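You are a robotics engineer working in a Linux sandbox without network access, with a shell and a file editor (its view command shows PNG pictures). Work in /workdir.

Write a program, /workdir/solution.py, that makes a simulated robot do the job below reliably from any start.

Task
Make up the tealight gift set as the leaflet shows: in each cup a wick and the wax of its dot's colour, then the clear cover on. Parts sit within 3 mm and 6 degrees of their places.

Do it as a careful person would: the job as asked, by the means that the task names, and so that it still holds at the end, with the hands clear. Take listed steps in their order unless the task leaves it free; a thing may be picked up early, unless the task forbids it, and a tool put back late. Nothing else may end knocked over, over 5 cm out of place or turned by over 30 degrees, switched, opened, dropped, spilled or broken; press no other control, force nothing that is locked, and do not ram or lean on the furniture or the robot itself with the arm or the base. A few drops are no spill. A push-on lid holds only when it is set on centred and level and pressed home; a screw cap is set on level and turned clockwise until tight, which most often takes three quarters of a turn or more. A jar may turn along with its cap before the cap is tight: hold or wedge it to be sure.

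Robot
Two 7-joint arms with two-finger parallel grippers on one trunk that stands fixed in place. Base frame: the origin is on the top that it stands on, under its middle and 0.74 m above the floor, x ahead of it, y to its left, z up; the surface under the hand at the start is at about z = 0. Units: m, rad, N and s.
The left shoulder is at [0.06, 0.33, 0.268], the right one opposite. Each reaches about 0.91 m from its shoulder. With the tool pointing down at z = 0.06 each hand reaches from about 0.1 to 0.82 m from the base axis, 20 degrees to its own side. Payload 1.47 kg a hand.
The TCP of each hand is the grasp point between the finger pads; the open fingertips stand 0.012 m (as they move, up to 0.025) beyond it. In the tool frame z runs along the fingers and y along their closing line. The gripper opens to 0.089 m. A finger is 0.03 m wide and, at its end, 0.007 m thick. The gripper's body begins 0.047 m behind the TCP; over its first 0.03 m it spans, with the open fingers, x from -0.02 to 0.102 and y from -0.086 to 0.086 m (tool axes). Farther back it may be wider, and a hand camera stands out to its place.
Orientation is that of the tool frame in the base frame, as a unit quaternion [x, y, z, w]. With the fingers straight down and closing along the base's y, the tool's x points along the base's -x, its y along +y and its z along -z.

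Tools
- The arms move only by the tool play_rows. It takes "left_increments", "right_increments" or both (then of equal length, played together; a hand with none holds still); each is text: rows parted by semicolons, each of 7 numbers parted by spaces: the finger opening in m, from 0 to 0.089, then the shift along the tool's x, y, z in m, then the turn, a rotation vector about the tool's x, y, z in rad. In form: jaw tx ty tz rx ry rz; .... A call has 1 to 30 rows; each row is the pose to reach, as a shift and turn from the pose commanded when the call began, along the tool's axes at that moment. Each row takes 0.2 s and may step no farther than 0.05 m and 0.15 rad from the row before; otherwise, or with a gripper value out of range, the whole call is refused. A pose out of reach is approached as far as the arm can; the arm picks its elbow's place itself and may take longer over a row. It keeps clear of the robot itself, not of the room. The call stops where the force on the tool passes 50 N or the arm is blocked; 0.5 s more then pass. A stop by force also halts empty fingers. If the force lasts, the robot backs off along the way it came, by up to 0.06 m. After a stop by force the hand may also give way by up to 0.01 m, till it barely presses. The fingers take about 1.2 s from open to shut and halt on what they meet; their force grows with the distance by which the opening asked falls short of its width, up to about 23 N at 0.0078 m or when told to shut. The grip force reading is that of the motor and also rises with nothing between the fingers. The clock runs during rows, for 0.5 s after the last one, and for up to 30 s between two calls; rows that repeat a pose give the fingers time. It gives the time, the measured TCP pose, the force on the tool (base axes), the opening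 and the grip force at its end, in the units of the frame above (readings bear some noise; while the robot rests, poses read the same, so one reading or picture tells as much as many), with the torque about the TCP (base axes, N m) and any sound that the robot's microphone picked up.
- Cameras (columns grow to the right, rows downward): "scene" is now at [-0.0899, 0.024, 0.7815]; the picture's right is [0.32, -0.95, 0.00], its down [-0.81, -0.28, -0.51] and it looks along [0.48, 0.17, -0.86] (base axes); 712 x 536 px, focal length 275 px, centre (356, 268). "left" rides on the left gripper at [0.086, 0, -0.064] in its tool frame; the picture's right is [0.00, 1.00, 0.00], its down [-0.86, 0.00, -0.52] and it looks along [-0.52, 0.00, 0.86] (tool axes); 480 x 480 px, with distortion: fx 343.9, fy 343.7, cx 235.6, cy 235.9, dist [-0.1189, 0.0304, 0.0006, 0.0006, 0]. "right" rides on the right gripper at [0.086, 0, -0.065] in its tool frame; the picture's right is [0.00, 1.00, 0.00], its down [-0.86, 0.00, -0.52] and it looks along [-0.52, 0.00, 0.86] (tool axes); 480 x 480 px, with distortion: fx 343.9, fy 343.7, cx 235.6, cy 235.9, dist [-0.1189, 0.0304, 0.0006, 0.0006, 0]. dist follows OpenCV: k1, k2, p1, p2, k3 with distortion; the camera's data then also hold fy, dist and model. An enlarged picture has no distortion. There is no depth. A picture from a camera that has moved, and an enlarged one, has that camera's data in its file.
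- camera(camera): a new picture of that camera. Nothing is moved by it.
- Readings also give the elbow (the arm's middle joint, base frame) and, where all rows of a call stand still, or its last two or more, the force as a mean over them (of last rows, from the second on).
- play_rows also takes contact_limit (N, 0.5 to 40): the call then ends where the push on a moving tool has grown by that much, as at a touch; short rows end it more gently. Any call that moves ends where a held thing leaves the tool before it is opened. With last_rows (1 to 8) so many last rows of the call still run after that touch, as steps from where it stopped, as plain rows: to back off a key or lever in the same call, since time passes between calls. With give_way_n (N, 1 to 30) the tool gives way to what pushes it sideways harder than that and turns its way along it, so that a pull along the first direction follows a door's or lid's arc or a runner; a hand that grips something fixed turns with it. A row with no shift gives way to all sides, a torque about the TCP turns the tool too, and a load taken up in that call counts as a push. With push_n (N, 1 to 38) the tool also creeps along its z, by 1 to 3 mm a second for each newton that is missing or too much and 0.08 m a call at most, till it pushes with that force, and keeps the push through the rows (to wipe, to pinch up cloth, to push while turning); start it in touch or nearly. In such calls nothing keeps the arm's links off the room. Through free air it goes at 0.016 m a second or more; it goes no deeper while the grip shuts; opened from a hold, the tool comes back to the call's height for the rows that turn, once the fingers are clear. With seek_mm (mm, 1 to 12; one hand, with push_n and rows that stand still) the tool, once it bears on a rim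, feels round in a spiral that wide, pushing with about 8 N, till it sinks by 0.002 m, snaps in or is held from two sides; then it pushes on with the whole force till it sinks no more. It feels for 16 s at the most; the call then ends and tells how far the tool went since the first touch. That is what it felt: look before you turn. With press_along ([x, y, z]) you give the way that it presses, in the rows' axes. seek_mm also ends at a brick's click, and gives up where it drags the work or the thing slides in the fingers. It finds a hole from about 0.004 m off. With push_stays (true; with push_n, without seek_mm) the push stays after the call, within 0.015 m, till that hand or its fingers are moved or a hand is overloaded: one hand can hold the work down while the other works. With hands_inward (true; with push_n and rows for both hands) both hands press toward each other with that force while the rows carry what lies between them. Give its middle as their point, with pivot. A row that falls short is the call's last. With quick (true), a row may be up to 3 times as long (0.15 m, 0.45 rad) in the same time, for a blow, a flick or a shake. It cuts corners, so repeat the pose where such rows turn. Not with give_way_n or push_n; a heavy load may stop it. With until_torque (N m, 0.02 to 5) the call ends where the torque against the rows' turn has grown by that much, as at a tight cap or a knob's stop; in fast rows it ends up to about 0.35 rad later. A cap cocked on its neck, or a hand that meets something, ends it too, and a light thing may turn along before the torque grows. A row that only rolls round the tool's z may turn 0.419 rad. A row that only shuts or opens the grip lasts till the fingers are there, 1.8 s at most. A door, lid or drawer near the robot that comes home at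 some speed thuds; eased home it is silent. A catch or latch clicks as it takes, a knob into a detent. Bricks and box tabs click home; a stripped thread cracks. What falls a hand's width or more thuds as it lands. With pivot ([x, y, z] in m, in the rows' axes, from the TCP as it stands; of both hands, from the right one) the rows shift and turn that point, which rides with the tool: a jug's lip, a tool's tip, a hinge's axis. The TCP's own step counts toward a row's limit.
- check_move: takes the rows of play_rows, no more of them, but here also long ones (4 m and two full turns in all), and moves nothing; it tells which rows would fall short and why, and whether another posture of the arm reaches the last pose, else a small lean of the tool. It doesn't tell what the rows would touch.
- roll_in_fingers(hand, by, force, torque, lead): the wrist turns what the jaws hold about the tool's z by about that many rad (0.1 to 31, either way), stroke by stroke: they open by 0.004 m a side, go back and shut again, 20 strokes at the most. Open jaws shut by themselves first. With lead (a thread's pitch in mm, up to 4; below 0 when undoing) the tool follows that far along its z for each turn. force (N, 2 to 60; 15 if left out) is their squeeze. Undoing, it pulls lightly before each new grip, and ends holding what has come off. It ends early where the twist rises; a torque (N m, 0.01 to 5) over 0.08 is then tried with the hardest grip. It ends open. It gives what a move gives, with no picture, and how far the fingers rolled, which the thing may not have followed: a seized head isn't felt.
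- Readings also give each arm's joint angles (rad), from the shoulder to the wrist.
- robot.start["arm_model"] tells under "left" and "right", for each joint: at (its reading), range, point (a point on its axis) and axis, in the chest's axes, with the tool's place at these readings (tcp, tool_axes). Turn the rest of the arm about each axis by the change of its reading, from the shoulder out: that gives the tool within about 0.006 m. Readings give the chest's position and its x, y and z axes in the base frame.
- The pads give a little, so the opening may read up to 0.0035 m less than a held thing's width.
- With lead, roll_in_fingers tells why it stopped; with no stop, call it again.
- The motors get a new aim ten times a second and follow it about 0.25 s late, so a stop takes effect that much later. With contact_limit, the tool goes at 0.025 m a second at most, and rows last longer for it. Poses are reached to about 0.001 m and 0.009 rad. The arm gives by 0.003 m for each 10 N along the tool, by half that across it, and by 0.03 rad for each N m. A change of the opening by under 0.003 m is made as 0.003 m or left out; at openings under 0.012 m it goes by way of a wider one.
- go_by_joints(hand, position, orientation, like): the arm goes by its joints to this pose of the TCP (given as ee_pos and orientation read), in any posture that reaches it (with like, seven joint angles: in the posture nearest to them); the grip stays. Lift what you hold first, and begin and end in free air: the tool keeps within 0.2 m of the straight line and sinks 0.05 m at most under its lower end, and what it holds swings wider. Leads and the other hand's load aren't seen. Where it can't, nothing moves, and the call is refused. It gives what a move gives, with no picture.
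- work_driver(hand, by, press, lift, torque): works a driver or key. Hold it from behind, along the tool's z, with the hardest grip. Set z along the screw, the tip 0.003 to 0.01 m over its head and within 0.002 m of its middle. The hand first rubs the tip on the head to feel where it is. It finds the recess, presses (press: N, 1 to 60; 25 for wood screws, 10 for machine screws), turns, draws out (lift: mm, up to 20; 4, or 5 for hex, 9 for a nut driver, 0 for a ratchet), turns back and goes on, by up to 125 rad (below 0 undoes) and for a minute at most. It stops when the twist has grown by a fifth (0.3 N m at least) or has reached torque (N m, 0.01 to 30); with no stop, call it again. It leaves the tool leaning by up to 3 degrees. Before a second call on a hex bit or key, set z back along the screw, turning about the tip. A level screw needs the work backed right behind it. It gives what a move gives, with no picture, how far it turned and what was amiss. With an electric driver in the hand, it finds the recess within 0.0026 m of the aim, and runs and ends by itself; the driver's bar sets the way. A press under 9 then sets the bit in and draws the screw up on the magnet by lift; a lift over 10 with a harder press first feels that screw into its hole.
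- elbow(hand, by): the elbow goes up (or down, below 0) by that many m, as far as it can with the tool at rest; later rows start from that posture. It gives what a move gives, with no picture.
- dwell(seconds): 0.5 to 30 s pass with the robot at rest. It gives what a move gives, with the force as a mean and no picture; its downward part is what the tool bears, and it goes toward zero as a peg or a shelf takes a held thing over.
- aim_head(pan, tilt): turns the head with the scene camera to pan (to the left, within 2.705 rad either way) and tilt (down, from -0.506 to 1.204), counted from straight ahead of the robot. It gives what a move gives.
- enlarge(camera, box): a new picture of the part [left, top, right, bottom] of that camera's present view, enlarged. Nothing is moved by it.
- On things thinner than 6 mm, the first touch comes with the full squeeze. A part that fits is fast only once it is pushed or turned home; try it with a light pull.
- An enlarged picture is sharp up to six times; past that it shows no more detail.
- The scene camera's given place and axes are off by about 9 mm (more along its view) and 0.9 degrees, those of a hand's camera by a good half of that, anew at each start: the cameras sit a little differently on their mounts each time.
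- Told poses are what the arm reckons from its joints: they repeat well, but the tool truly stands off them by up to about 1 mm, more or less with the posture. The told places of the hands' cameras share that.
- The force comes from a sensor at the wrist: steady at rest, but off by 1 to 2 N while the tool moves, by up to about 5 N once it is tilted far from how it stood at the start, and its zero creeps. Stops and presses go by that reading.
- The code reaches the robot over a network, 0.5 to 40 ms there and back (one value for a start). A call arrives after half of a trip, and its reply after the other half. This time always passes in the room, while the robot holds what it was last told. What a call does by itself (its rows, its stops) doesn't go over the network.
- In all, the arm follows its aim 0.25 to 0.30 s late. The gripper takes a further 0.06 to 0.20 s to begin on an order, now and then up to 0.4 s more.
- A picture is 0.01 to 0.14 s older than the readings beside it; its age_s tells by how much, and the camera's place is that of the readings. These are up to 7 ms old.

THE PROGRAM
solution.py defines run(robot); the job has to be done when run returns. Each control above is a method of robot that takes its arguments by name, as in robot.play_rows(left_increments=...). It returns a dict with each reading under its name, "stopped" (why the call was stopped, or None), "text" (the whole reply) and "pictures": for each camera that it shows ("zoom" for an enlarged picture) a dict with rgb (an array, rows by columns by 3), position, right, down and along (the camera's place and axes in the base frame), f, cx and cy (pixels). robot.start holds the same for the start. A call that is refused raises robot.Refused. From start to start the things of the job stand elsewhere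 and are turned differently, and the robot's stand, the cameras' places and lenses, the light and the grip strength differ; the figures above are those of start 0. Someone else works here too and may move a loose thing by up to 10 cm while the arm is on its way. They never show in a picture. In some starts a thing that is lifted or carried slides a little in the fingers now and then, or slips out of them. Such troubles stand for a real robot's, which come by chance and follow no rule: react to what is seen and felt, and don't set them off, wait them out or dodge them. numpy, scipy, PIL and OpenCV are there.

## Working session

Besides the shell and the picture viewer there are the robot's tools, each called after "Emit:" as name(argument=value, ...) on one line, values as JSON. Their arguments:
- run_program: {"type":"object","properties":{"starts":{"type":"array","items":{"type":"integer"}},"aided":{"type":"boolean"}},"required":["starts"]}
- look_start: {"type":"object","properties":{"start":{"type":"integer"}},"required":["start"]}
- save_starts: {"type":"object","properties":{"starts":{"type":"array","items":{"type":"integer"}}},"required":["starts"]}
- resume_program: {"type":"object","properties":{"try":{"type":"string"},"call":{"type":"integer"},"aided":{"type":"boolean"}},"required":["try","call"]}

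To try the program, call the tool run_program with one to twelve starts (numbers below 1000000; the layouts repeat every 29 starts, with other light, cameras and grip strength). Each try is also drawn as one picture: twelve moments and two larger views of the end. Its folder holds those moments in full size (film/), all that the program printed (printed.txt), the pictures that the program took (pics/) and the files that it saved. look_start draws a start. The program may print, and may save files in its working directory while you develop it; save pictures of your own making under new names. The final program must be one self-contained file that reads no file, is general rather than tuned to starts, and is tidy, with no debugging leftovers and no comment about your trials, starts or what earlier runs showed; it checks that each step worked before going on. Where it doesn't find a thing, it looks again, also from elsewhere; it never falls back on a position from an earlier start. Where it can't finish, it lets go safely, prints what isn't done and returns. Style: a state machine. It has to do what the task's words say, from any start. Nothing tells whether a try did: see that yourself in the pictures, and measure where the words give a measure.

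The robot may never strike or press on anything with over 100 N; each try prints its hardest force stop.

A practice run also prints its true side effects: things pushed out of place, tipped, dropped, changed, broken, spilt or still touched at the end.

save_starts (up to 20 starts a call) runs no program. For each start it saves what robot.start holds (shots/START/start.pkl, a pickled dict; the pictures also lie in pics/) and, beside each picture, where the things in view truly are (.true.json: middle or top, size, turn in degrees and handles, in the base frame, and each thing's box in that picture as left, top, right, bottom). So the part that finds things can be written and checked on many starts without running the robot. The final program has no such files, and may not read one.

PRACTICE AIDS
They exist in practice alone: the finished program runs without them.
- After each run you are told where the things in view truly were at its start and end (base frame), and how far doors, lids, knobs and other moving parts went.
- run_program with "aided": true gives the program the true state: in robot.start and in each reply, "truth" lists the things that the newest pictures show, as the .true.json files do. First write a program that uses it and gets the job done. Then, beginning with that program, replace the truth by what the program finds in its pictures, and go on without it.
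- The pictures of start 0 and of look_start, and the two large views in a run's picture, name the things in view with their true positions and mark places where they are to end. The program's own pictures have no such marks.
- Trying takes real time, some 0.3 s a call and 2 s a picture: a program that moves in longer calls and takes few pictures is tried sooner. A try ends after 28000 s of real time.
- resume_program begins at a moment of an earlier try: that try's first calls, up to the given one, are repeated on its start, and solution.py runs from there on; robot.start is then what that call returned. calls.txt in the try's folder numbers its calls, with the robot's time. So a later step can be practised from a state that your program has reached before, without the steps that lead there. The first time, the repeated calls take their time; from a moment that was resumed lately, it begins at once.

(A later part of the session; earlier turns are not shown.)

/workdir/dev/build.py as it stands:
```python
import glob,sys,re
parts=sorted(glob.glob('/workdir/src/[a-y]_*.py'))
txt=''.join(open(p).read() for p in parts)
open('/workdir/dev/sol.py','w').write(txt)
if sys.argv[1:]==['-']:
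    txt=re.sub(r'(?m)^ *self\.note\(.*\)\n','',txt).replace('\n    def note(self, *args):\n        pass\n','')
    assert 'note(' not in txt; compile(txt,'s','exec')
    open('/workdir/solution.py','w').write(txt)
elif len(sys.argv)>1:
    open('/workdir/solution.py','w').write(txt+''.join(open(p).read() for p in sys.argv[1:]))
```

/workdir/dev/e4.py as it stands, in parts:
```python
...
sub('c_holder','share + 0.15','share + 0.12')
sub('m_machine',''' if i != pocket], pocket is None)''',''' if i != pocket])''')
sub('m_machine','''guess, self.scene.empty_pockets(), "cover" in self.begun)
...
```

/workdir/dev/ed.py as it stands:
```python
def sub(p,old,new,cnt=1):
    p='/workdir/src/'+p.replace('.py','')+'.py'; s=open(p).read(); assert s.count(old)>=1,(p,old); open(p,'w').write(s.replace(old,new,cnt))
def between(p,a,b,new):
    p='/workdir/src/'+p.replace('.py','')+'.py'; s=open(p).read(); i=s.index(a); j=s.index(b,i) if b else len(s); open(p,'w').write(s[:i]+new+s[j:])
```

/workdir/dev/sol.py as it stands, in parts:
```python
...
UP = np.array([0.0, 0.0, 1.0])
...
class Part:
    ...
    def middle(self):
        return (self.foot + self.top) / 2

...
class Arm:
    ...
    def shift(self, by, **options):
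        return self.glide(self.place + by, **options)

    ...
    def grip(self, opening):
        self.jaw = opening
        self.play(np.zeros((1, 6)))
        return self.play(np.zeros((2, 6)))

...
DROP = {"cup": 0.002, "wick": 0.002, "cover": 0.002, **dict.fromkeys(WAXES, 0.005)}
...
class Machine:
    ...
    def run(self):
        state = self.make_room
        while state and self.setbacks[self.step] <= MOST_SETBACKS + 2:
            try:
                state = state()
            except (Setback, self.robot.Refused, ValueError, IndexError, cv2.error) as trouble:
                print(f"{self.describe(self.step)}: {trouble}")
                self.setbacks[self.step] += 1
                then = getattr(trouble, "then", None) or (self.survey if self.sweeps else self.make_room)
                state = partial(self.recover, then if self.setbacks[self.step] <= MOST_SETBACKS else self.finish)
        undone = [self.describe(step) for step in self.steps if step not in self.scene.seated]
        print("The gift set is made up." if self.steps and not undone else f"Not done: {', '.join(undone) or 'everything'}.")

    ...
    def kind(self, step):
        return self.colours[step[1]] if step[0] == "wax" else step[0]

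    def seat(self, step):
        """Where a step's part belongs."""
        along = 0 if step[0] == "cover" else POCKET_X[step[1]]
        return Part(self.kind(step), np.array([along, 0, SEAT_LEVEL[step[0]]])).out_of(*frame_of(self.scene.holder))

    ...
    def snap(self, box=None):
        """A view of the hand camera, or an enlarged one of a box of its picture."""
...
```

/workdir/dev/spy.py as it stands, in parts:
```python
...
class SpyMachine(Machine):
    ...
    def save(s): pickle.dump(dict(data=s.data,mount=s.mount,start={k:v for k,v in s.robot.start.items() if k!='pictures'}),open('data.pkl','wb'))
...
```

Emit:
run_program(starts=[309,310,311,312,313,314,315,316,317,318,319,320], aided=false)

```text
start 309: the program crashed; ended at 83 s after 57 calls; force stops 0; side effects: none; picture: runs/031_start309/film.png
truly, at the start (base frame, m): tealight holder middle [0.302, 0.269, 0.012], turned 165.0 degrees; deep metal cup middle [0.259, 0.409, 0.019], turned 145.0 degrees; pressed wax blank middle [0.319, 0.046, 0.021], turned -91.0 degrees; deep metal cup middle [0.309, 0.476, 0.019], turned -1.0 degrees; pressed wax blank middle [0.297, -0.057, 0.021], turned -71.0 degrees; deep metal cup middle [0.411, 0.389, 0.017], turned -34.0 degrees; waxed wick middle [0.346, 0.603, 0.028], turned -47.0 degrees; pressed wax blank middle [0.346, 0.118, 0.012], turned 27.0 degrees; deep metal cup middle [0.394, 0.5, 0.019], turned -11.0 degrees; waxed wick middle [0.316, 0.563, 0.028], turned -175.0 degrees; pressed wax blank middle [0.259, 0.106, 0.017], turned -18.0 degrees; clear cover middle [0.397, -0.029, 0.032], turned -90.0 degrees; wax board middle [0.321, -0.029, 0.005], turned -90.0 degrees; gift set leaflet middle [0.586, 0.307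, 0.133], turned -94.0 degrees; folded teal t-shirt middle [0.379, -0.329, 0.029], turned -89.0 degrees; folded teal t-shirt middle [0.396, -0.324, 0.009], turned -91.0 degrees
truly, at the end (base frame, m): tealight holder middle [0.302, 0.269, 0.012], turned 165.0 degrees; deep metal cup middle [0.259, 0.409, 0.019], turned 145.0 degrees; pressed wax blank middle [0.319, 0.046, 0.021], turned -91.0 degrees; pressed wax blank middle [0.297, -0.057, 0.021], turned -71.0 degrees; deep metal cup middle [0.411, 0.389, 0.017], turned -34.0 degrees; pressed wax blank middle [0.346, 0.118, 0.012], turned 27.0 degrees; pressed wax blank middle [0.259, 0.106, 0.017], turned -18.0 degrees; clear cover middle [0.397, -0.029, 0.032], turned -90.0 degrees; cup board middle [0.318, 0.497, 0.005], turned -85.0 degrees; wax board middle [0.321, -0.029, 0.005], turned -90.0 degrees; gift set leaflet middle [0.586, 0.307, 0.133], turned -94.0 degrees
Traceback (most recent call last):
  File "solution.py", line 2253, in run
    Machine(robot).run()
    ~~~~~~~~~~~~~~~~~~^^
  File "solution.py", line 1814, in run
    state = state()
  File "solution.py", line 2111, in locate
    found = self.closely(self.part)[0]
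            ~~~~~~~~~~~~^^^^^^^^^^^
  File "solution.py", line 1910, in closely
    views, enlarged = self.look(guess.middle, details=[guess.middle] * faint)
                                                      ~~~~~~~~~~~~~~~^~~~~~~
TypeError: can't multiply sequence by non-int of type 'numpy.bool'

start 310: the program crashed; ended at 142 s after 77 calls; force stops 0; side effects: none; picture: runs/031_start310/film.png
truly, at the start (base frame, m): tealight holder middle [0.288, 0.164, 0.012], turned -170.0 degrees; deep metal cup middle [0.366, 0.303, 0.01], turned 121.0 degrees; pressed wax blank middle [0.292, 0.023, 0.021], turned 168.0 degrees; deep metal cup middle [0.267, 0.413, 0.019], turned 109.0 degrees; pressed wax blank middle [0.256, -0.121, 0.021], turned 89.0 degrees; deep metal cup middle [0.359, 0.377, 0.019], turned 92.0 degrees; pressed wax blank middle [0.326, -0.121, 0.021], turned 89.0 degrees; deep metal cup middle [0.331, 0.5, 0.019], turned 25.0 degrees; pressed wax blank middle [0.309, -0.05, 0.021], turned 54.0 degrees; clear cover middle [0.407, -0.082, 0.032], turned -91.0 degrees; wax board middle [0.331, -0.081, 0.005], turned -91.0 degrees; gift set leaflet middle [0.577, 0.212, 0.133], turned -91.0 degrees; folded teal t-shirt middle [0.379, -0.379, 0.029], turned -89.0 degrees; folded teal t-shirt middle [0.396, -0.374, 0.009], turned -91.0 degrees; cup board middle [0.317, 0.448, 0.005], turned -88.0 degrees
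truly, at the end (base frame, m): tealight holder middle [0.288, 0.164, 0.012], turned -170.0 degrees; deep metal cup middle [0.366, 0.303, 0.01], turned 121.0 degrees; pressed wax blank middle [0.292, 0.023, 0.021], turned 168.0 degrees; pressed wax blank middle [0.256, -0.121, 0.021], turned 89.0 degrees; deep metal cup middle [0.359, 0.377, 0.019], turned 92.0 degrees; waxed wick middle [0.309, 0.554, 0.028], turned 74.0 degrees; pressed wax blank middle [0.326, -0.121, 0.021], turned 89.0 degrees; deep metal cup middle [0.331, 0.5, 0.019], turned 25.0 degrees; waxed wick middle [0.44, 0.592, 0.004], turned 128.0 degrees; pressed wax blank middle [0.309, -0.05, 0.021], turned 54.0 degrees; clear cover middle [0.407, -0.082, 0.032], turned -91.0 degrees; cup board middle [0.317, 0.448, 0.005], turned -88.0 degrees; teal t-shirt middle [0.323, 0.734, 0.05], its own corners (two of the hem, then the upper outer ends) [[0.422, 0.691, 0.006], [0.39, 0.71, 0.005], [0.42, 0.774, 0.035], [0.42, 0.759, 0.008]], the middle of its top edge [0.264, 0.756, 0.082], 12% lying open; washing basket middle [0.32, 0.74, 0.043], turned -90.0 degrees; gift set leaflet middle [0.577, 0.212, 0.133], turned -91.0 degrees
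Traceback (most recent call last):
  File "solution.py", line 2253, in run
    Machine(robot).run()
    ~~~~~~~~~~~~~~~~~~^^
  File "solution.py", line 1814, in run
    state = state()
  File "solution.py", line 2111, in locate
    found = self.closely(self.part)[0]
            ~~~~~~~~~~~~^^^^^^^^^^^
  File "solution.py", line 1910, in closely
    views, enlarged = self.look(guess.middle, details=[guess.middle] * faint)
                                                      ~~~~~~~~~~~~~~~^~~~~~~
TypeError: can't multiply sequence by non-int of type 'numpy.bool'

start 311: the program crashed; ended at 140 s after 71 calls; force stops 0; side effects: none; picture: runs/031_start311/film.png
truly, at the start (base frame, m): tealight holder middle [0.252, 0.283, 0.012], turned 2.0 degrees; deep metal cup middle [0.362, 0.503, 0.019], turned 147.0 degrees; pressed wax blank middle [0.204, 0.083, 0.021], turned -31.0 degrees; pressed wax blank middle [0.27, -0.054, 0.021], turned 123.0 degrees; waxed wick middle [0.335, 0.609, 0.028], turned -107.0 degrees; pressed wax blank middle [0.21, -0.008, 0.021], turned 81.0 degrees; deep metal cup middle [0.288, 0.497, 0.019], turned 174.0 degrees; pressed wax blank middle [0.327, 0.119, 0.012], turned -34.0 degrees; clear cover middle [0.351, -0.035, 0.032], turned -90.0 degrees; folded teal t-shirt middle [0.329, -0.329, 0.029], turned -89.0 degrees; folded teal t-shirt middle [0.346, -0.324, 0.009], turned -91.0 degrees; cup board middle [0.272, 0.503, 0.005], turned -89.0 degrees; gift set leaflet middle [0.545, 0.165, 0.133], turned -95.0 degrees
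truly, at the end (base frame, m): tealight holder middle [0.252, 0.283, 0.012], turned 2.0 degrees; deep metal cup middle [0.362, 0.503, 0.019], turned 147.0 degrees; waxed wick middle [0.13, 0.606, 0.004], turned 93.0 degrees; pressed wax blank middle [0.204, 0.083, 0.021], turned -31.0 degrees; deep metal cup middle [0.171, 0.483, 0.019], turned 22.0 degrees; waxed wick middle [0.254, 0.603, 0.028], turned -65.0 degrees; pressed wax blank middle [0.27, -0.054, 0.021], turned 123.0 degrees; deep metal cup middle [0.227, 0.399, 0.019], turned -106.0 degrees; pressed wax blank middle [0.21, -0.008, 0.021], turned 81.0 degrees; deep metal cup middle [0.288, 0.497, 0.019], turned 174.0 degrees; pressed wax blank middle [0.327, 0.119, 0.012], turned -34.0 degrees; clear cover middle [0.351, -0.035, 0.032], turned -90.0 degrees; cup board middle [0.272, 0.503, 0.005], turned -89.0 degrees; teal t-shirt middle [0.273, 0.784, 0.05], its own corners (two of the hem, then the upper outer ends) [[0.373, 0.741, 0.006], [0.34, 0.759, 0.005], [0.37, 0.824, 0.035], [0.37, 0.809, 0.008]], the middle of its top edge [0.215, 0.806, 0.082], 12% lying open; washing basket middle [0.27, 0.79, 0.043], turned -90.0 degrees
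Traceback (most recent call last):
  File "solution.py", line 2253, in run
    Machine(robot).run()
    ~~~~~~~~~~~~~~~~~~^^
  File "solution.py", line 1814, in run
    state = state()
  File "solution.py", line 2111, in locate
    found = self.closely(self.part)[0]
            ~~~~~~~~~~~~^^^^^^^^^^^
  File "solution.py", line 1910, in closely
    views, enlarged = self.look(guess.middle, details=[guess.middle] * faint)
                                                      ~~~~~~~~~~~~~~~^~~~~~~
TypeError: can't multiply sequence by non-int of type 'numpy.bool'

start 312: the program crashed; ended at 131 s after 68 calls; force stops 0; side effects: none; picture: runs/031_start312/film.png
truly, at the start (base frame, m): tealight holder middle [0.208, 0.141, 0.012], turned 179.0 degrees; deep metal cup middle [0.243, 0.28, 0.017], turned 166.0 degrees; pressed wax blank middle [0.347, 0.02, 0.012], turned 66.0 degrees; deep metal cup middle [0.167, 0.403, 0.019], turned -13.0 degrees; waxed wick middle [0.25, 0.47, 0.028], turned 90.0 degrees; pressed wax blank middle [0.172, -0.003, 0.017], turned 49.0 degrees; deep metal cup middle [0.335, 0.272, 0.015], turned -101.0 degrees; pressed wax blank middle [0.268, -0.098, 0.021], turned -30.0 degrees; deep metal cup middle [0.374, 0.386, 0.019], turned 37.0 degrees; waxed wick middle [0.394, 0.31, 0.019], turned -128.0 degrees; pressed wax blank middle [0.278, 0.004, 0.012], turned -173.0 degrees; clear cover middle [0.351, -0.135, 0.032], turned -90.0 degrees; folded teal t-shirt middle [0.329, -0.429, 0.029], turned -89.0 degrees; folded teal t-shirt middle [0.346, -0.424, 0.009], turned -91.0 degrees; gift set leaflet middle [0.546, 0.134, 0.133], turned -93.0 degrees; wax board middle [0.275, -0.135, 0.005], turned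 -90.0 degrees
truly, at the end (base frame, m): tealight holder middle [0.208, 0.141, 0.012], turned 179.0 degrees; deep metal cup middle [0.243, 0.28, 0.017], turned 166.0 degrees; pressed wax blank middle [0.347, 0.02, 0.012], turned 66.0 degrees; deep metal cup middle [0.167, 0.403, 0.019], turned -13.0 degrees; pressed wax blank middle [0.172, -0.003, 0.017], turned 49.0 degrees; deep metal cup middle [0.335, 0.272, 0.015], turned -101.0 degrees; waxed wick middle [0.28, 0.485, 0.028], turned 24.0 degrees; pressed wax blank middle [0.268, -0.098, 0.021], turned -30.0 degrees; deep metal cup middle [0.374, 0.386, 0.019], turned 37.0 degrees; waxed wick middle [0.394, 0.31, 0.019], turned -128.0 degrees; pressed wax blank middle [0.278, 0.004, 0.012], turned -173.0 degrees; clear cover middle [0.351, -0.135, 0.032], turned -90.0 degrees; cup board middle [0.275, 0.395, 0.005], turned -90.0 degrees; gift set leaflet middle [0.546, 0.134, 0.133], turned -93.0 degrees; teal t-shirt middle [0.273, 0.684, 0.05], its own corners (two of the hem, then the upper outer ends) [[0.373, 0.641, 0.006], [0.34, 0.659, 0.005], [0.37, 0.724, 0.035], [0.37, 0.709, 0.008]], the middle of its top edge [0.215, 0.706, 0.082], 12% lying open; washing basket middle [0.27, 0.69, 0.043], turned -90.0 degrees
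Traceback (most recent call last):
  File "solution.py", line 2253, in run
    Machine(robot).run()
    ~~~~~~~~~~~~~~~~~~^^
  File "solution.py", line 1814, in run
    state = state()
  File "solution.py", line 2111, in locate
    found = self.closely(self.part)[0]
            ~~~~~~~~~~~~^^^^^^^^^^^
  File "solution.py", line 1910, in closely
    views, enlarged = self.look(guess.middle, details=[guess.middle] * faint)
                                                      ~~~~~~~~~~~~~~~^~~~~~~
TypeError: can't multiply sequence by non-int of type 'numpy.bool'

start 313: the program crashed; ended at 147 s after 77 calls; force stops 0; side effects: none; picture: runs/031_start313/film.png
truly, at the start (base frame, m): tealight holder middle [0.265, 0.143, 0.012], turned -86.0 degrees; deep metal cup middle [0.288, 0.338, 0.019], turned -166.0 degrees; pressed wax blank middle [0.333, -0.086, 0.021], turned -32.0 degrees; deep metal cup middle [0.35, 0.403, 0.019], turned -75.0 degrees; pressed wax blank middle [0.251, -0.14, 0.021], turned 59.0 degrees; deep metal cup middle [0.429, 0.392, 0.019], turned 17.0 degrees; waxed wick middle [0.261, 0.483, 0.028], turned -174.0 degrees; pressed wax blank middle [0.32, -0.175, 0.021], turned 90.0 degrees; deep metal cup middle [0.377, 0.298, 0.019], turned 3.0 degrees; pressed wax blank middle [0.27, -0.022, 0.021], turned -132.0 degrees; clear cover middle [0.401, -0.135, 0.032], turned -90.0 degrees; wax board middle [0.325, -0.135, 0.005], turned -90.0 degrees; folded teal t-shirt middle [0.379, -0.429, 0.029], turned -89.0 degrees; folded teal t-shirt middle [0.396, -0.424, 0.009], turned -91.0 degrees; gift set leaflet middle [0.594, 0.127, 0.133], turned -84.0 degrees
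truly, at the end (base frame, m): tealight holder middle [0.265, 0.143, 0.012], turned -86.0 degrees; deep metal cup middle [0.288, 0.338, 0.019], turned -166.0 degrees; waxed wick middle [0.423, 0.489, 0.028], turned -127.0 degrees; pressed wax blank middle [0.333, -0.086, 0.021], turned -32.0 degrees; deep metal cup middle [0.35, 0.403, 0.019], turned -75.0 degrees; waxed wick middle [0.221, 0.51, 0.019], turned 140.0 degrees; pressed wax blank middle [0.251, -0.14, 0.021], turned 59.0 degrees; deep metal cup middle [0.429, 0.392, 0.019], turned 17.0 degrees; waxed wick middle [0.261, 0.483, 0.028], turned -174.0 degrees; pressed wax blank middle [0.32, -0.175, 0.021], turned 90.0 degrees; deep metal cup middle [0.377, 0.298, 0.019], turned 3.0 degrees; waxed wick middle [0.356, 0.511, 0.028], turned -36.0 degrees; pressed wax blank middle [0.27, -0.022, 0.021], turned -132.0 degrees; clear cover middle [0.401, -0.135, 0.032], turned -90.0 degrees; cup board middle [0.326, 0.4, 0.005], turned -83.0 degrees; teal t-shirt middle [0.323, 0.684, 0.05], its own corners (two of the hem, then the upper outer ends) [[0.422, 0.641, 0.006], [0.39, 0.66, 0.005], [0.42, 0.724, 0.035], [0.42, 0.709, 0.008]], the middle of its top edge [0.264, 0.706, 0.082], 12% lying open
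Traceback (most recent call last):
  File "solution.py", line 2253, in run
    Machine(robot).run()
    ~~~~~~~~~~~~~~~~~~^^
  File "solution.py", line 1814, in run
    state = state()
  File "solution.py", line 2111, in locate
    found = self.closely(self.part)[0]
            ~~~~~~~~~~~~^^^^^^^^^^^
  File "solution.py", line 1910, in closely
    views, enlarged = self.look(guess.middle, details=[guess.middle] * faint)
                                                      ~~~~~~~~~~~~~~~^~~~~~~
TypeError: can't multiply sequence by non-int of type 'numpy.bool'

start 314: the program crashed; ended at 134 s after 70 calls; force stops 0; side effects: none; picture: runs/031_start314/film.png
truly, at the start (base frame, m): tealight holder middle [0.323, 0.298, 0.012], turned -177.0 degrees; deep metal cup middle [0.318, 0.507, 0.019], turned 156.0 degrees; waxed wick middle [0.375, 0.62, 0.004], turned -5.0 degrees; pressed wax blank middle [0.215, 0.115, 0.012], turned 28.0 degrees; pressed wax blank middle [0.257, -0.087, 0.021], turned -136.0 degrees; deep metal cup middle [0.289, 0.411, 0.019], turned 140.0 degrees; waxed wick middle [0.333, 0.604, 0.019], turned 12.0 degrees; pressed wax blank middle [0.261, 0.007, 0.021], turned 180.0 degrees; deep metal cup middle [0.391, 0.493, 0.019], turned -36.0 degrees; waxed wick middle [0.405, 0.56, 0.028], turned 53.0 degrees; pressed wax blank middle [0.317, 0.072, 0.021], turned 21.0 degrees; clear cover middle [0.401, -0.035, 0.032], turned -90.0 degrees; gift set leaflet middle [0.58, 0.254, 0.133], turned -93.0 degrees; cup board middle [0.307, 0.486, 0.005], turned -95.0 degrees; wax board middle [0.325, -0.035, 0.005], turned -90.0 degrees; folded teal t-shirt middle [0.379, -0.329, 0.029], turned -89.0 degrees
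truly, at the end (base frame, m): tealight holder middle [0.323, 0.298, 0.012], turned -177.0 degrees; deep metal cup middle [0.318, 0.507, 0.019], turned 156.0 degrees; waxed wick middle [0.375, 0.62, 0.004], turned -5.0 degrees; pressed wax blank middle [0.215, 0.115, 0.012], turned 28.0 degrees; deep metal cup middle [0.219, 0.498, 0.019], turned 98.0 degrees; waxed wick middle [0.211, 0.627, 0.018], turned -104.0 degrees; pressed wax blank middle [0.257, -0.087, 0.021], turned -136.0 degrees; deep metal cup middle [0.289, 0.411, 0.019], turned 140.0 degrees; waxed wick middle [0.333, 0.604, 0.019], turned 12.0 degrees; pressed wax blank middle [0.261, 0.007, 0.021], turned 180.0 degrees; deep metal cup middle [0.391, 0.493, 0.019], turned -36.0 degrees; waxed wick middle [0.405, 0.56, 0.028], turned 53.0 degrees; pressed wax blank middle [0.317, 0.072, 0.021], turned 21.0 degrees; clear cover middle [0.401, -0.035, 0.032], turned -90.0 degrees; cup board middle [0.307, 0.486, 0.005], turned -95.0 degrees; teal t-shirt middle [0.323, 0.784, 0.05], its own corners (two of the hem, then the upper outer ends) [[0.423, 0.741, 0.006], [0.39, 0.759, 0.005], [0.42, 0.824, 0.035], [0.42, 0.809, 0.008]], the middle of its top edge [0.265, 0.806, 0.082], 12% lying open
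Traceback (most recent call last):
  File "solution.py", line 2253, in run
    Machine(robot).run()
    ~~~~~~~~~~~~~~~~~~^^
  File "solution.py", line 1814, in run
    state = state()
  File "solution.py", line 2111, in locate
    found = self.closely(self.part)[0]
            ~~~~~~~~~~~~^^^^^^^^^^^
  File "solution.py", line 1910, in closely
    views, enlarged = self.look(guess.middle, details=[guess.middle] * faint)
                                                      ~~~~~~~~~~~~~~~^~~~~~~
TypeError: can't multiply sequence by non-int of type 'numpy.bool'

start 315: the program crashed; ended at 93 s after 61 calls; force stops 0; side effects: none; picture: runs/031_start315/film.png
truly, at the start (base frame, m): tealight holder middle [0.233, 0.089, 0.012], turned -99.0 degrees; deep metal cup middle [0.375, 0.212, 0.01], turned -13.0 degrees; pressed wax blank middle [0.25, -0.084, 0.021], turned 170.0 degrees; deep metal cup middle [0.227, 0.273, 0.019], turned 171.0 degrees; pressed wax blank middle [0.269, -0.139, 0.021], turned 9.0 degrees; deep metal cup middle [0.22, 0.339, 0.019], turned 145.0 degrees; pressed wax blank middle [0.16, -0.072, 0.019], turned 93.0 degrees; deep metal cup middle [0.346, 0.293, 0.019], turned 47.0 degrees; pressed wax blank middle [0.27, -0.225, 0.021], turned -125.0 degrees; clear cover middle [0.351, -0.185, 0.032], turned -90.0 degrees; gift set leaflet middle [0.556, 0.106, 0.133], turned -86.0 degrees; wax board middle [0.275, -0.185, 0.005], turned -90.0 degrees; folded teal t-shirt middle [0.329, -0.479, 0.029], turned -89.0 degrees; folded teal t-shirt middle [0.346, -0.474, 0.009], turned -91.0 degrees; cup board middle [0.275, 0.345, 0.005], turned -90.0 degrees
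truly, at the end (base frame, m): tealight holder middle [0.233, 0.089, 0.012], turned -99.0 degrees; pressed wax blank middle [0.25, -0.084, 0.021], turned 170.0 degrees; deep metal cup middle [0.227, 0.273, 0.019], turned 171.0 degrees; pressed wax blank middle [0.269, -0.139, 0.021], turned 9.0 degrees; deep metal cup middle [0.22, 0.339, 0.019], turned 145.0 degrees; pressed wax blank middle [0.16, -0.072, 0.019], turned 93.0 degrees; deep metal cup middle [0.346, 0.293, 0.019], turned 47.0 degrees; pressed wax blank middle [0.27, -0.225, 0.021], turned -125.0 degrees; clear cover middle [0.351, -0.185, 0.032], turned -90.0 degrees; cup board middle [0.275, 0.345, 0.005], turned -90.0 degrees; wax board middle [0.275, -0.185, 0.005], turned -90.0 degrees; gift set leaflet middle [0.556, 0.106, 0.133], turned -86.0 degrees
Traceback (most recent call last):
  File "solution.py", line 2253, in run
    Machine(robot).run()
    ~~~~~~~~~~~~~~~~~~^^
  File "solution.py", line 1814, in run
    state = state()
  File "solution.py", line 2111, in locate
    found = self.closely(self.part)[0]
            ~~~~~~~~~~~~^^^^^^^^^^^
  File "solution.py", line 1910, in closely
    views, enlarged = self.look(guess.middle, details=[guess.middle] * faint)
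                                                      ~~~~~~~~~~~~~~~^~~~~~~
TypeError: can't multiply sequence by non-int of type 'numpy.bool'

start 316: the program crashed; ended at 130 s after 67 calls; force stops 0; side effects: none; picture: runs/031_start316/film.png
truly, at the start (base frame, m): tealight holder middle [0.278, 0.145, 0.012], turned -165.0 degrees; deep metal cup middle [0.255, 0.282, 0.019], turned -41.0 degrees; waxed wick middle [0.267, 0.434, 0.028], turned 87.0 degrees; pressed wax blank middle [0.384, -0.211, 0.021], turned 80.0 degrees; deep metal cup middle [0.288, 0.361, 0.019], turned 87.0 degrees; pressed wax blank middle [0.261, -0.137, 0.021], turned 70.0 degrees; deep metal cup middle [0.326, 0.285, 0.019], turned -24.0 degrees; pressed wax blank middle [0.328, -0.218, 0.021], turned 87.0 degrees; deep metal cup middle [0.406, 0.401, 0.019], turned 173.0 degrees; pressed wax blank middle [0.24, -0.075, 0.021], turned -36.0 degrees; clear cover middle [0.407, -0.062, 0.032], turned -91.0 degrees; folded teal t-shirt middle [0.379, -0.479, 0.029], turned -89.0 degrees; folded teal t-shirt middle [0.396, -0.474, 0.009], turned -91.0 degrees; gift set leaflet middle [0.582, 0.016, 0.133], turned -87.0 degrees; wax board middle [0.335, -0.178, 0.005], turned -93.0 degrees; cup board middle [0.338, 0.355, 0.005], turned -93.0 degrees
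truly, at the end (base frame, m): tealight holder middle [0.278, 0.145, 0.012], turned -165.0 degrees; deep metal cup middle [0.255, 0.282, 0.019], turned -41.0 degrees; waxed wick middle [0.267, 0.434, 0.028], turned 87.0 degrees; pressed wax blank middle [0.384, -0.211, 0.021], turned 80.0 degrees; deep metal cup middle [0.288, 0.361, 0.019], turned 87.0 degrees; waxed wick middle [0.396, 0.46, 0.028], turned 68.0 degrees; pressed wax blank middle [0.261, -0.137, 0.021], turned 70.0 degrees; deep metal cup middle [0.326, 0.285, 0.019], turned -24.0 degrees; waxed wick middle [0.31, 0.446, 0.028], turned 150.0 degrees; pressed wax blank middle [0.328, -0.218, 0.021], turned 87.0 degrees; deep metal cup middle [0.406, 0.401, 0.019], turned 173.0 degrees; waxed wick middle [0.429, 0.453, 0.028], turned -132.0 degrees; pressed wax blank middle [0.24, -0.075, 0.021], turned -36.0 degrees; clear cover middle [0.407, -0.062, 0.032], turned -91.0 degrees; cup board middle [0.338, 0.355, 0.005], turned -93.0 degrees; teal t-shirt middle [0.323, 0.634, 0.05], its own corners (two of the hem, then the upper outer ends) [[0.423, 0.591, 0.006], [0.39, 0.609, 0.005], [0.42, 0.674, 0.035], [0.42, 0.659, 0.008]], the middle of its top edge [0.265, 0.656, 0.082], 12% lying open
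Traceback (most recent call last):
  File "solution.py", line 2253, in run
    Machine(robot).run()
    ~~~~~~~~~~~~~~~~~~^^
  File "solution.py", line 1814, in run
    state = state()
  File "solution.py", line 2111, in locate
    found = self.closely(self.part)[0]
            ~~~~~~~~~~~~^^^^^^^^^^^
  File "solution.py", line 1910, in closely
    views, enlarged = self.look(guess.middle, details=[guess.middle] * faint)
                                                      ~~~~~~~~~~~~~~~^~~~~~~
TypeError: can't multiply sequence by non-int of type 'numpy.bool'

start 317: the program crashed; ended at 144 s after 76 calls; force stops 0; side effects: none; picture: runs/031_start317/film.png
truly, at the start (base frame, m): tealight holder middle [0.276, 0.268, 0.012], turned -17.0 degrees; deep metal cup middle [0.268, 0.509, 0.019], turned -125.0 degrees; waxed wick middle [0.374, 0.593, 0.028], turned -152.0 degrees; pressed wax blank middle [0.318, 0.072, 0.021], turned 42.0 degrees; deep metal cup middle [0.419, 0.542, 0.019], turned -174.0 degrees; waxed wick middle [0.438, 0.452, 0.019], turned 165.0 degrees; pressed wax blank middle [0.301, -0.003, 0.021], turned 91.0 degrees; deep metal cup middle [0.337, 0.414, 0.019], turned -126.0 degrees; waxed wick middle [0.341, 0.584, 0.028], turned 91.0 degrees; pressed wax blank middle [0.32, -0.075, 0.021], turned 90.0 degrees; deep metal cup middle [0.223, 0.425, 0.019], turned -63.0 degrees; waxed wick middle [0.41, 0.615, 0.028], turned 123.0 degrees; pressed wax blank middle [0.25, 0.005, 0.021], turned 90.0 degrees; clear cover middle [0.401, -0.035, 0.032], turned -90.0 degrees; wax board middle [0.325, -0.035, 0.005], turned -90.0 degrees; gift set leaflet middle [0.583, 0.194, 0.133], turned -93.0 degrees
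truly, at the end (base frame, m): tealight holder middle [0.276, 0.268, 0.012], turned -17.0 degrees; waxed wick middle [0.374, 0.593, 0.028], turned -152.0 degrees; pressed wax blank middle [0.318, 0.072, 0.021], turned 42.0 degrees; deep metal cup middle [0.419, 0.542, 0.019], turned -174.0 degrees; waxed wick middle [0.438, 0.452, 0.019], turned 165.0 degrees; pressed wax blank middle [0.301, -0.003, 0.021], turned 91.0 degrees; deep metal cup middle [0.337, 0.414, 0.019], turned -126.0 degrees; waxed wick middle [0.341, 0.584, 0.028], turned 91.0 degrees; pressed wax blank middle [0.32, -0.075, 0.021], turned 90.0 degrees; deep metal cup middle [0.223, 0.425, 0.019], turned -63.0 degrees; pressed wax blank middle [0.25, 0.005, 0.021], turned 90.0 degrees; clear cover middle [0.401, -0.035, 0.032], turned -90.0 degrees; cup board middle [0.318, 0.509, 0.005], turned -89.0 degrees; gift set leaflet middle [0.583, 0.194, 0.133], turned -93.0 degrees; teal t-shirt middle [0.323, 0.784, 0.05], its own corners (two of the hem, then the upper outer ends) [[0.422, 0.741, 0.006], [0.39, 0.76, 0.005], [0.42, 0.824, 0.035], [0.42, 0.809, 0.008]], the middle of its top edge [0.264, 0.806, 0.082], 12% lying open; washing basket middle [0.32, 0.79, 0.043], turned -90.0 degrees
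Traceback (most recent call last):
  File "solution.py", line 2253, in run
    Machine(robot).run()
    ~~~~~~~~~~~~~~~~~~^^
  File "solution.py", line 1814, in run
    state = state()
  File "solution.py", line 2111, in locate
    found = self.closely(self.part)[0]
            ~~~~~~~~~~~~^^^^^^^^^^^
  File "solution.py", line 1910, in closely
    views, enlarged = self.look(guess.middle, details=[guess.middle] * faint)
                                                      ~~~~~~~~~~~~~~~^~~~~~~
TypeError: can't multiply sequence by non-int of type 'numpy.bool'

start 318: the program crashed; ended at 129 s after 68 calls; force stops 0; side effects: none; picture: runs/031_start318/film.png
truly, at the start (base frame, m): tealight holder middle [0.247, 0.05, 0.012], turned 175.0 degrees; deep metal cup middle [0.254, 0.231, 0.017], turned -82.0 degrees; pressed wax blank middle [0.31, -0.056, 0.021], turned 62.0 degrees; deep metal cup middle [0.223, 0.333, 0.019], turned -4.0 degrees; pressed wax blank middle [0.236, -0.172, 0.021], turned 173.0 degrees; deep metal cup middle [0.376, 0.407, 0.019], turned -83.0 degrees; waxed wick middle [0.207, 0.431, 0.019], turned 86.0 degrees; pressed wax blank middle [0.307, -0.174, 0.021], turned -168.0 degrees; deep metal cup middle [0.431, 0.236, 0.019], turned 74.0 degrees; pressed wax blank middle [0.224, -0.078, 0.021], turned 113.0 degrees; clear cover middle [0.397, -0.175, 0.032], turned -93.0 degrees; gift set leaflet middle [0.594, 0.058, 0.133], turned -89.0 degrees; wax board middle [0.321, -0.172, 0.005], turned -93.0 degrees; folded teal t-shirt middle [0.379, -0.479, 0.029], turned -89.0 degrees; folded teal t-shirt middle [0.396, -0.474, 0.009], turned -91.0 degrees; cup board middle [0.325, 0.345, 0.005],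 turned -90.0 degrees
truly, at the end (base frame, m): tealight holder middle [0.247, 0.05, 0.012], turned 175.0 degrees; deep metal cup middle [0.254, 0.231, 0.017], turned -82.0 degrees; waxed wick middle [0.261, 0.424, 0.028], turned 90.0 degrees; pressed wax blank middle [0.31, -0.056, 0.021], turned 62.0 degrees; deep metal cup middle [0.223, 0.333, 0.019], turned -4.0 degrees; waxed wick middle [0.24, 0.476, 0.018], turned 55.0 degrees; pressed wax blank middle [0.236, -0.172, 0.021], turned 173.0 degrees; deep metal cup middle [0.376, 0.407, 0.019], turned -83.0 degrees; waxed wick middle [0.207, 0.431, 0.019], turned 86.0 degrees; pressed wax blank middle [0.307, -0.174, 0.021], turned -168.0 degrees; deep metal cup middle [0.431, 0.236, 0.019], turned 74.0 degrees; waxed wick middle [0.271, 0.454, 0.028], turned 60.0 degrees; pressed wax blank middle [0.224, -0.078, 0.021], turned 113.0 degrees; clear cover middle [0.397, -0.175, 0.032], turned -93.0 degrees; cup board middle [0.325, 0.345, 0.005], turned -90.0 degrees; teal t-shirt middle [0.323, 0.634, 0.05], its own corners (two of the hem, then the upper outer ends) [[0.422, 0.591, 0.006], [0.39, 0.61, 0.005], [0.42, 0.674, 0.035], [0.42, 0.659, 0.008]], the middle of its top edge [0.264, 0.656, 0.082], 12% lying open
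Traceback (most recent call last):
  File "solution.py", line 2253, in run
    Machine(robot).run()
    ~~~~~~~~~~~~~~~~~~^^
  File "solution.py", line 1814, in run
    state = state()
  File "solution.py", line 2111, in locate
    found = self.closely(self.part)[0]
            ~~~~~~~~~~~~^^^^^^^^^^^
  File "solution.py", line 1910, in closely
    views, enlarged = self.look(guess.middle, details=[guess.middle] * faint)
                                                      ~~~~~~~~~~~~~~~^~~~~~~
TypeError: can't multiply sequence by non-int of type 'numpy.bool'

start 319: the program crashed; ended at 104 s after 65 calls; force stops 0; side effects: none; picture: runs/031_start319/film.png
truly, at the start (base frame, m): tealight holder middle [0.266, 0.274, 0.012], turned -171.0 degrees; deep metal cup middle [0.266, 0.42, 0.019], turned -14.0 degrees; pressed wax blank middle [0.384, -0.086, 0.021], turned -100.0 degrees; deep metal cup middle [0.284, 0.508, 0.019], turned 86.0 degrees; pressed wax blank middle [0.238, -0.067, 0.021], turned 110.0 degrees; deep metal cup middle [0.398, 0.39, 0.019], turned -88.0 degrees; waxed wick middle [0.444, 0.575, 0.028], turned -38.0 degrees; pressed wax blank middle [0.32, -0.075, 0.021], turned 90.0 degrees; deep metal cup middle [0.377, 0.465, 0.019], turned -48.0 degrees; waxed wick middle [0.357, 0.591, 0.028], turned -43.0 degrees; pressed wax blank middle [0.279, 0.083, 0.021], turned -61.0 degrees; clear cover middle [0.407, 0.074, 0.032], turned 96.0 degrees; wax board middle [0.325, -0.035, 0.005], turned -90.0 degrees; gift set leaflet middle [0.59, 0.192, 0.133], turned -87.0 degrees; cup board middle [0.334, 0.502, 0.005], turned -94.0 degrees; folded teal t-shirt middle [0.379, -0.329, 0.029], turned -89.0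 degrees
truly, at the end (base frame, m): tealight holder middle [0.266, 0.274, 0.012], turned -171.0 degrees; deep metal cup middle [0.266, 0.42, 0.019], turned -14.0 degrees; pressed wax blank middle [0.384, -0.086, 0.021], turned -100.0 degrees; pressed wax blank middle [0.238, -0.067, 0.021], turned 110.0 degrees; deep metal cup middle [0.398, 0.39, 0.019], turned -88.0 degrees; pressed wax blank middle [0.32, -0.075, 0.021], turned 90.0 degrees; pressed wax blank middle [0.279, 0.083, 0.021], turned -61.0 degrees; clear cover middle [0.407, 0.074, 0.032], turned 96.0 degrees; wax board middle [0.325, -0.035, 0.005], turned -90.0 degrees; cup board middle [0.334, 0.502, 0.005], turned -94.0 degrees; gift set leaflet middle [0.59, 0.192, 0.133], turned -87.0 degrees
Traceback (most recent call last):
  File "solution.py", line 2253, in run
    Machine(robot).run()
    ~~~~~~~~~~~~~~~~~~^^
  File "solution.py", line 1814, in run
    state = state()
  File "solution.py", line 2111, in locate
    found = self.closely(self.part)[0]
            ~~~~~~~~~~~~^^^^^^^^^^^
  File "solution.py", line 1910, in closely
    views, enlarged = self.look(guess.middle, details=[guess.middle] * faint)
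                                                      ~~~~~~~~~~~~~~~^~~~~~~
TypeError: can't multiply sequence by non-int of type 'numpy.bool'

start 320: the program crashed; ended at 131 s after 68 calls; force stops 0; side effects: none; picture: runs/031_start320/film.png
truly, at the start (base frame, m): tealight holder middle [0.248, 0.122, 0.012], turned -6.0 degrees; deep metal cup middle [0.252, 0.238, 0.019], turned 148.0 degrees; pressed wax blank middle [0.261, -0.175, 0.021], turned 175.0 degrees; deep metal cup middle [0.244, 0.363, 0.019], turned 167.0 degrees; pressed wax blank middle [0.316, -0.208, 0.021], turned 95.0 degrees; deep metal cup middle [0.344, 0.371, 0.019], turned 139.0 degrees; waxed wick middle [0.467, 0.295, 0.004], turned -65.0 degrees; pressed wax blank middle [0.299, -0.057, 0.019], turned -130.0 degrees; deep metal cup middle [0.416, 0.342, 0.019], turned 99.0 degrees; pressed wax blank middle [0.387, -0.03, 0.012], turned -37.0 degrees; clear cover middle [0.401, -0.185, 0.032], turned -90.0 degrees; gift set leaflet middle [0.606, 0.092, 0.133], turned -89.0 degrees; wax board middle [0.325, -0.185, 0.005], turned -90.0 degrees; cup board middle [0.325, 0.345, 0.005], turned -90.0 degrees; folded teal t-shirt middle [0.379, -0.479, 0.029], turned -89.0 degrees; folded teal t-shirt middle [0.396, -0.474, 0.009], turned -91.0 degrees
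truly, at the end (base frame, m): tealight holder middle [0.248, 0.122, 0.012], turned -6.0 degrees; deep metal cup middle [0.252, 0.238, 0.019], turned 148.0 degrees; pressed wax blank middle [0.261, -0.175, 0.021], turned 175.0 degrees; deep metal cup middle [0.244, 0.363, 0.019], turned 167.0 degrees; waxed wick middle [0.294, 0.475, 0.017], turned -117.0 degrees; pressed wax blank middle [0.316, -0.208, 0.021], turned 95.0 degrees; deep metal cup middle [0.344, 0.371, 0.019], turned 139.0 degrees; pressed wax blank middle [0.299, -0.057, 0.019], turned -130.0 degrees; deep metal cup middle [0.416, 0.342, 0.019], turned 99.0 degrees; waxed wick middle [0.43, 0.439, 0.028], turned 163.0 degrees; pressed wax blank middle [0.387, -0.03, 0.012], turned -37.0 degrees; clear cover middle [0.401, -0.185, 0.032], turned -90.0 degrees; cup board middle [0.325, 0.345, 0.005], turned -90.0 degrees; teal t-shirt middle [0.323, 0.634, 0.05], its own corners (two of the hem, then the upper outer ends) [[0.422, 0.591, 0.006], [0.39, 0.61, 0.005], [0.42, 0.674, 0.035], [0.42, 0.659, 0.008]], the middle of its top edge [0.264, 0.656, 0.082], 12% lying open; washing basket middle [0.32, 0.64, 0.043], turned -90.0 degrees; gift set leaflet middle [0.606, 0.092, 0.133], turned -89.0 degrees
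Traceback (most recent call last):
  File "solution.py", line 2253, in run
    Machine(robot).run()
    ~~~~~~~~~~~~~~~~~~^^
  File "solution.py", line 1814, in run
    state = state()
  File "solution.py", line 2111, in locate
    found = self.closely(self.part)[0]
            ~~~~~~~~~~~~^^^^^^^^^^^
  File "solution.py", line 1910, in closely
    views, enlarged = self.look(guess.middle, details=[guess.middle] * faint)
                                                      ~~~~~~~~~~~~~~~^~~~~~~
TypeError: can't multiply sequence by non-int of type 'numpy.bool'
```

```bash
cd /workdir/dev; python3 - <<'EOF'
from ed import *
sub('m_machine','''details=[guess.middle] * faint)''','''details=[guess.middle] if faint else [])''')
sub('m_machine','''except (Setback, self.robot.Refused, ValueError, IndexError, cv2.error) as trouble:''','''except Exception as trouble:''')
EOF
grep -n "\] \* (\|\] \* [a-z]" ../src/*.py | cut -c1-190; cd ..; cat dev/drop.py > /dev/null; cat > dev/drop2.py <<'EOF'

CAP=5200
class DropMachine(SpyMachine):
    plan=None
    def insert(s):
        if s.plan is None:
            s.rng=np.random.default_rng(int(abs(s.scene.holder[0])*1e6)); order=[st[1] for st in s.steps[:4]]
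            s.plan={('cup',order[s.rng.integers(2)]),('cup',order[2+s.rng.integers(2)]),('wax',s.colours.index('cream')),('wax',order[s.rng.integers(4)])}
        if s.step not in s.plan: return super().insert()
        s.plan.discard(s.step)
        off=np.r_[s.rng.normal(size=2)*0.014,s.rng.uniform(-0.03,0.03) if s.step[0]=='cup' else s.rng.uniform(-0.005,0.03)]
        s.arm.shift(off*[1,1,0]); s.arm.shift(off*[0,0,1]); s.arm.grip(0.089); s.held=None; s.setbacks.clear()
        print('   DROP',s.step,s.kind(s.step),off.round(3),'seat',s.seat(s.step).middle.round(3),file=s.log); s.robot.dwell(seconds=1); s.arm.shift(UP*0.04); s.snap()
        print('   LANDED',[(t['name'][-5:],t['centre'],t['tilt']) for t in s.robot.truth if t['name'] in NAMES and 'holder' not in t['name'] and np.linalg.norm(s.seat(s.step).middle-t['centre'])<0.048],file=s.log)
        return s.survey
def run(robot):
    m=DropMachine(robot)
    try: m.run()
    except KeyboardInterrupt: print('CAP')
    finally: m.save()
    print('calls',m.robot.n,'real',round(time.time()-m.t0))
EOF
python3 dev/build.py -
```

```text
../src/b_view.py:170:    probes = pixels[:, None] + across[:, None] * steps[:, None]
../src/d_parts.py:146:    lever = SIZES[kind][1] * pivot
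../src/d_parts.py:151:        held = feet[best] + axes[best, :, 2] * lever + noise[0] * shift
../src/d_parts.py:152:        axes = axes[best] @ turn(noise[1] * twist)
../src/d_parts.py:153:        feet = held - axes[:, :, 2] * lever
../src/d_parts.py:161:    feet = -axes[:, :, 2] * SIZES[kind][1] * pivot + np.r_[spot, 0]
../src/e_edges.py:26:    facing = np.einsum("ni,nij->nj", eye - middles, axes)[:, None] * sides > COVER_HALVES
../src/e_edges.py:108:    found = climb(guess.kind, score, guess.foot + moves[0] * shift, turn(moves[1] * twist) @ guess.axes, rounds)
../src/f_wicks.py:44:    points = feet[:, None] + along[:, None] * axes[:, None, :, 2]
../src/l_plan.py:140:            foot = [offset, 0, tip - inset] - axes[:, 2] * (height - depth)
../src/l_plan.py:153:        middle = UP * (fingertip(PINCH_WIDTH["cover"]) - 0.004) - level[:, 2] * (COVER_HALVES[2 - quarter % 2] - depth)
../src/l_plan.py:294:        places = tips - axes[:, :, 2] * fingertip(0) + UP * 0.015 * np.abs(axes[:, 2:, 0])
../src/l_plan.py:307:        line = point - unit(sights)[:, None] * np.linspace(0.04, 0.16, 9)[:, None]
../src/m_machine.py:42:        return replace(part, foot=part.middle * [1, 0, 1] - axes[:, 2] * height / 2, axes=axes)
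../src/m_machine.py:46:    return replace(part, foot=part.top * [1, 0, 1] - axes[:, 2] * height, axes=axes)
```

Emit:
run_program(starts=[321], aided=false)

```text
start 321: the program ran to its end; ended at 1039 s after 644 calls; force stops 0; side effects: none; picture: runs/032_start321/film.png
truly, at the start (base frame, m): tealight holder middle [0.25, 0.185, 0.012], turned 105.0 degrees; deep metal cup middle [0.232, 0.367, 0.019], turned -57.0 degrees; pressed wax blank middle [0.268, -0.055, 0.021], turned 104.0 degrees; deep metal cup middle [0.353, 0.307, 0.01], turned -177.0 degrees; pressed wax blank middle [0.266, 0.012, 0.021], turned 139.0 degrees; deep metal cup middle [0.313, 0.378, 0.019], turned 63.0 degrees; pressed wax blank middle [0.32, -0.125, 0.021], turned 90.0 degrees; deep metal cup middle [0.365, 0.448, 0.019], turned 90.0 degrees; waxed wick middle [0.319, 0.517, 0.028], turned -142.0 degrees; pressed wax blank middle [0.434, 0.054, 0.016], turned 94.0 degrees; clear cover middle [0.401, -0.085, 0.032], turned -90.0 degrees; wax board middle [0.325, -0.085, 0.005], turned -90.0 degrees; gift set leaflet middle [0.589, 0.258, 0.133], turned -88.0 degrees; folded teal t-shirt middle [0.379, -0.379, 0.029], turned -89.0 degrees; folded teal t-shirt middle [0.396, -0.374, 0.009], turned -91.0 degrees; cup board middle [0.325, 0.445, 0.005], turned -90.0 degrees
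truly, at the end (base frame, m): tealight holder middle [0.25, 0.185, 0.012], turned 105.0 degrees; deep metal cup middle [0.252, 0.159, 0.026], turned -147.0 degrees; pressed wax blank middle [0.266, 0.11, 0.031], turned 150.0 degrees; deep metal cup middle [0.266, 0.11, 0.026], turned -161.0 degrees; pressed wax blank middle [0.252, 0.159, 0.031], turned 154.0 degrees; deep metal cup middle [0.239, 0.208, 0.026], turned -71.0 degrees; waxed wick middle [0.265, 0.11, 0.038], turned -12.0 degrees; pressed wax blank middle [0.239, 0.208, 0.031], turned 150.0 degrees; deep metal cup middle [0.225, 0.257, 0.026], turned -76.0 degrees; waxed wick middle [0.225, 0.257, 0.038], turned -173.0 degrees; pressed wax blank middle [0.225, 0.257, 0.031], turned 166.0 degrees; clear cover middle [0.246, 0.183, 0.039], turned 105.0 degrees; cup board middle [0.325, 0.445, 0.005], turned -90.0 degrees; gift set leaflet middle [0.589, 0.258, 0.133], turned -88.0 degrees
The gift set is made up.
```

View /workdir/runs/032_start321/film.png

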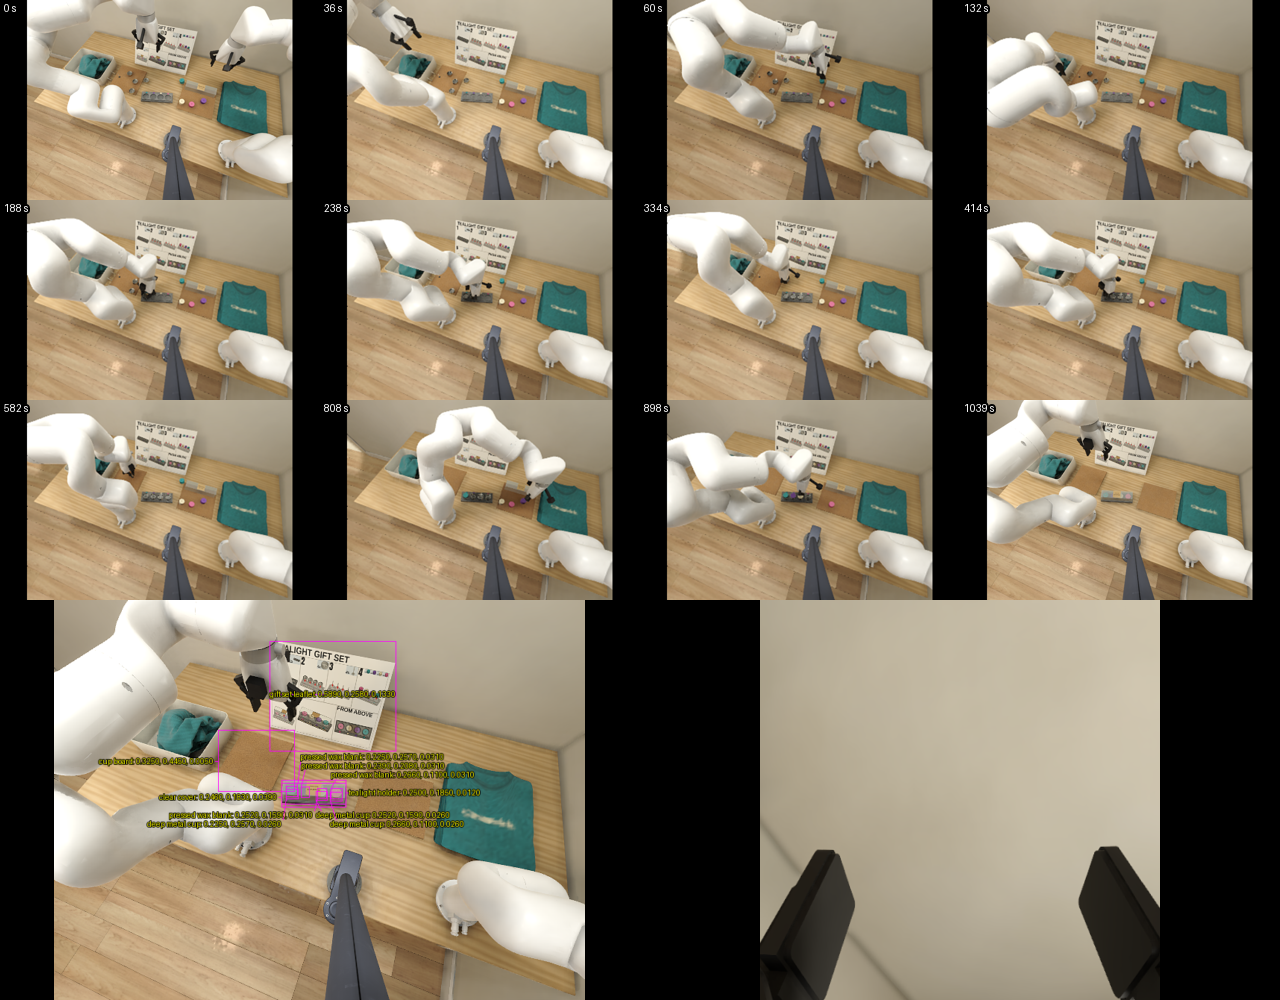

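```bash
cd /workdir; sed -i 's/^CAP=5200/CAP=4300/' dev/drop2.py; python3 dev/build.py dev/spy.py dev/drop2.py
```

```text
(no output)
```

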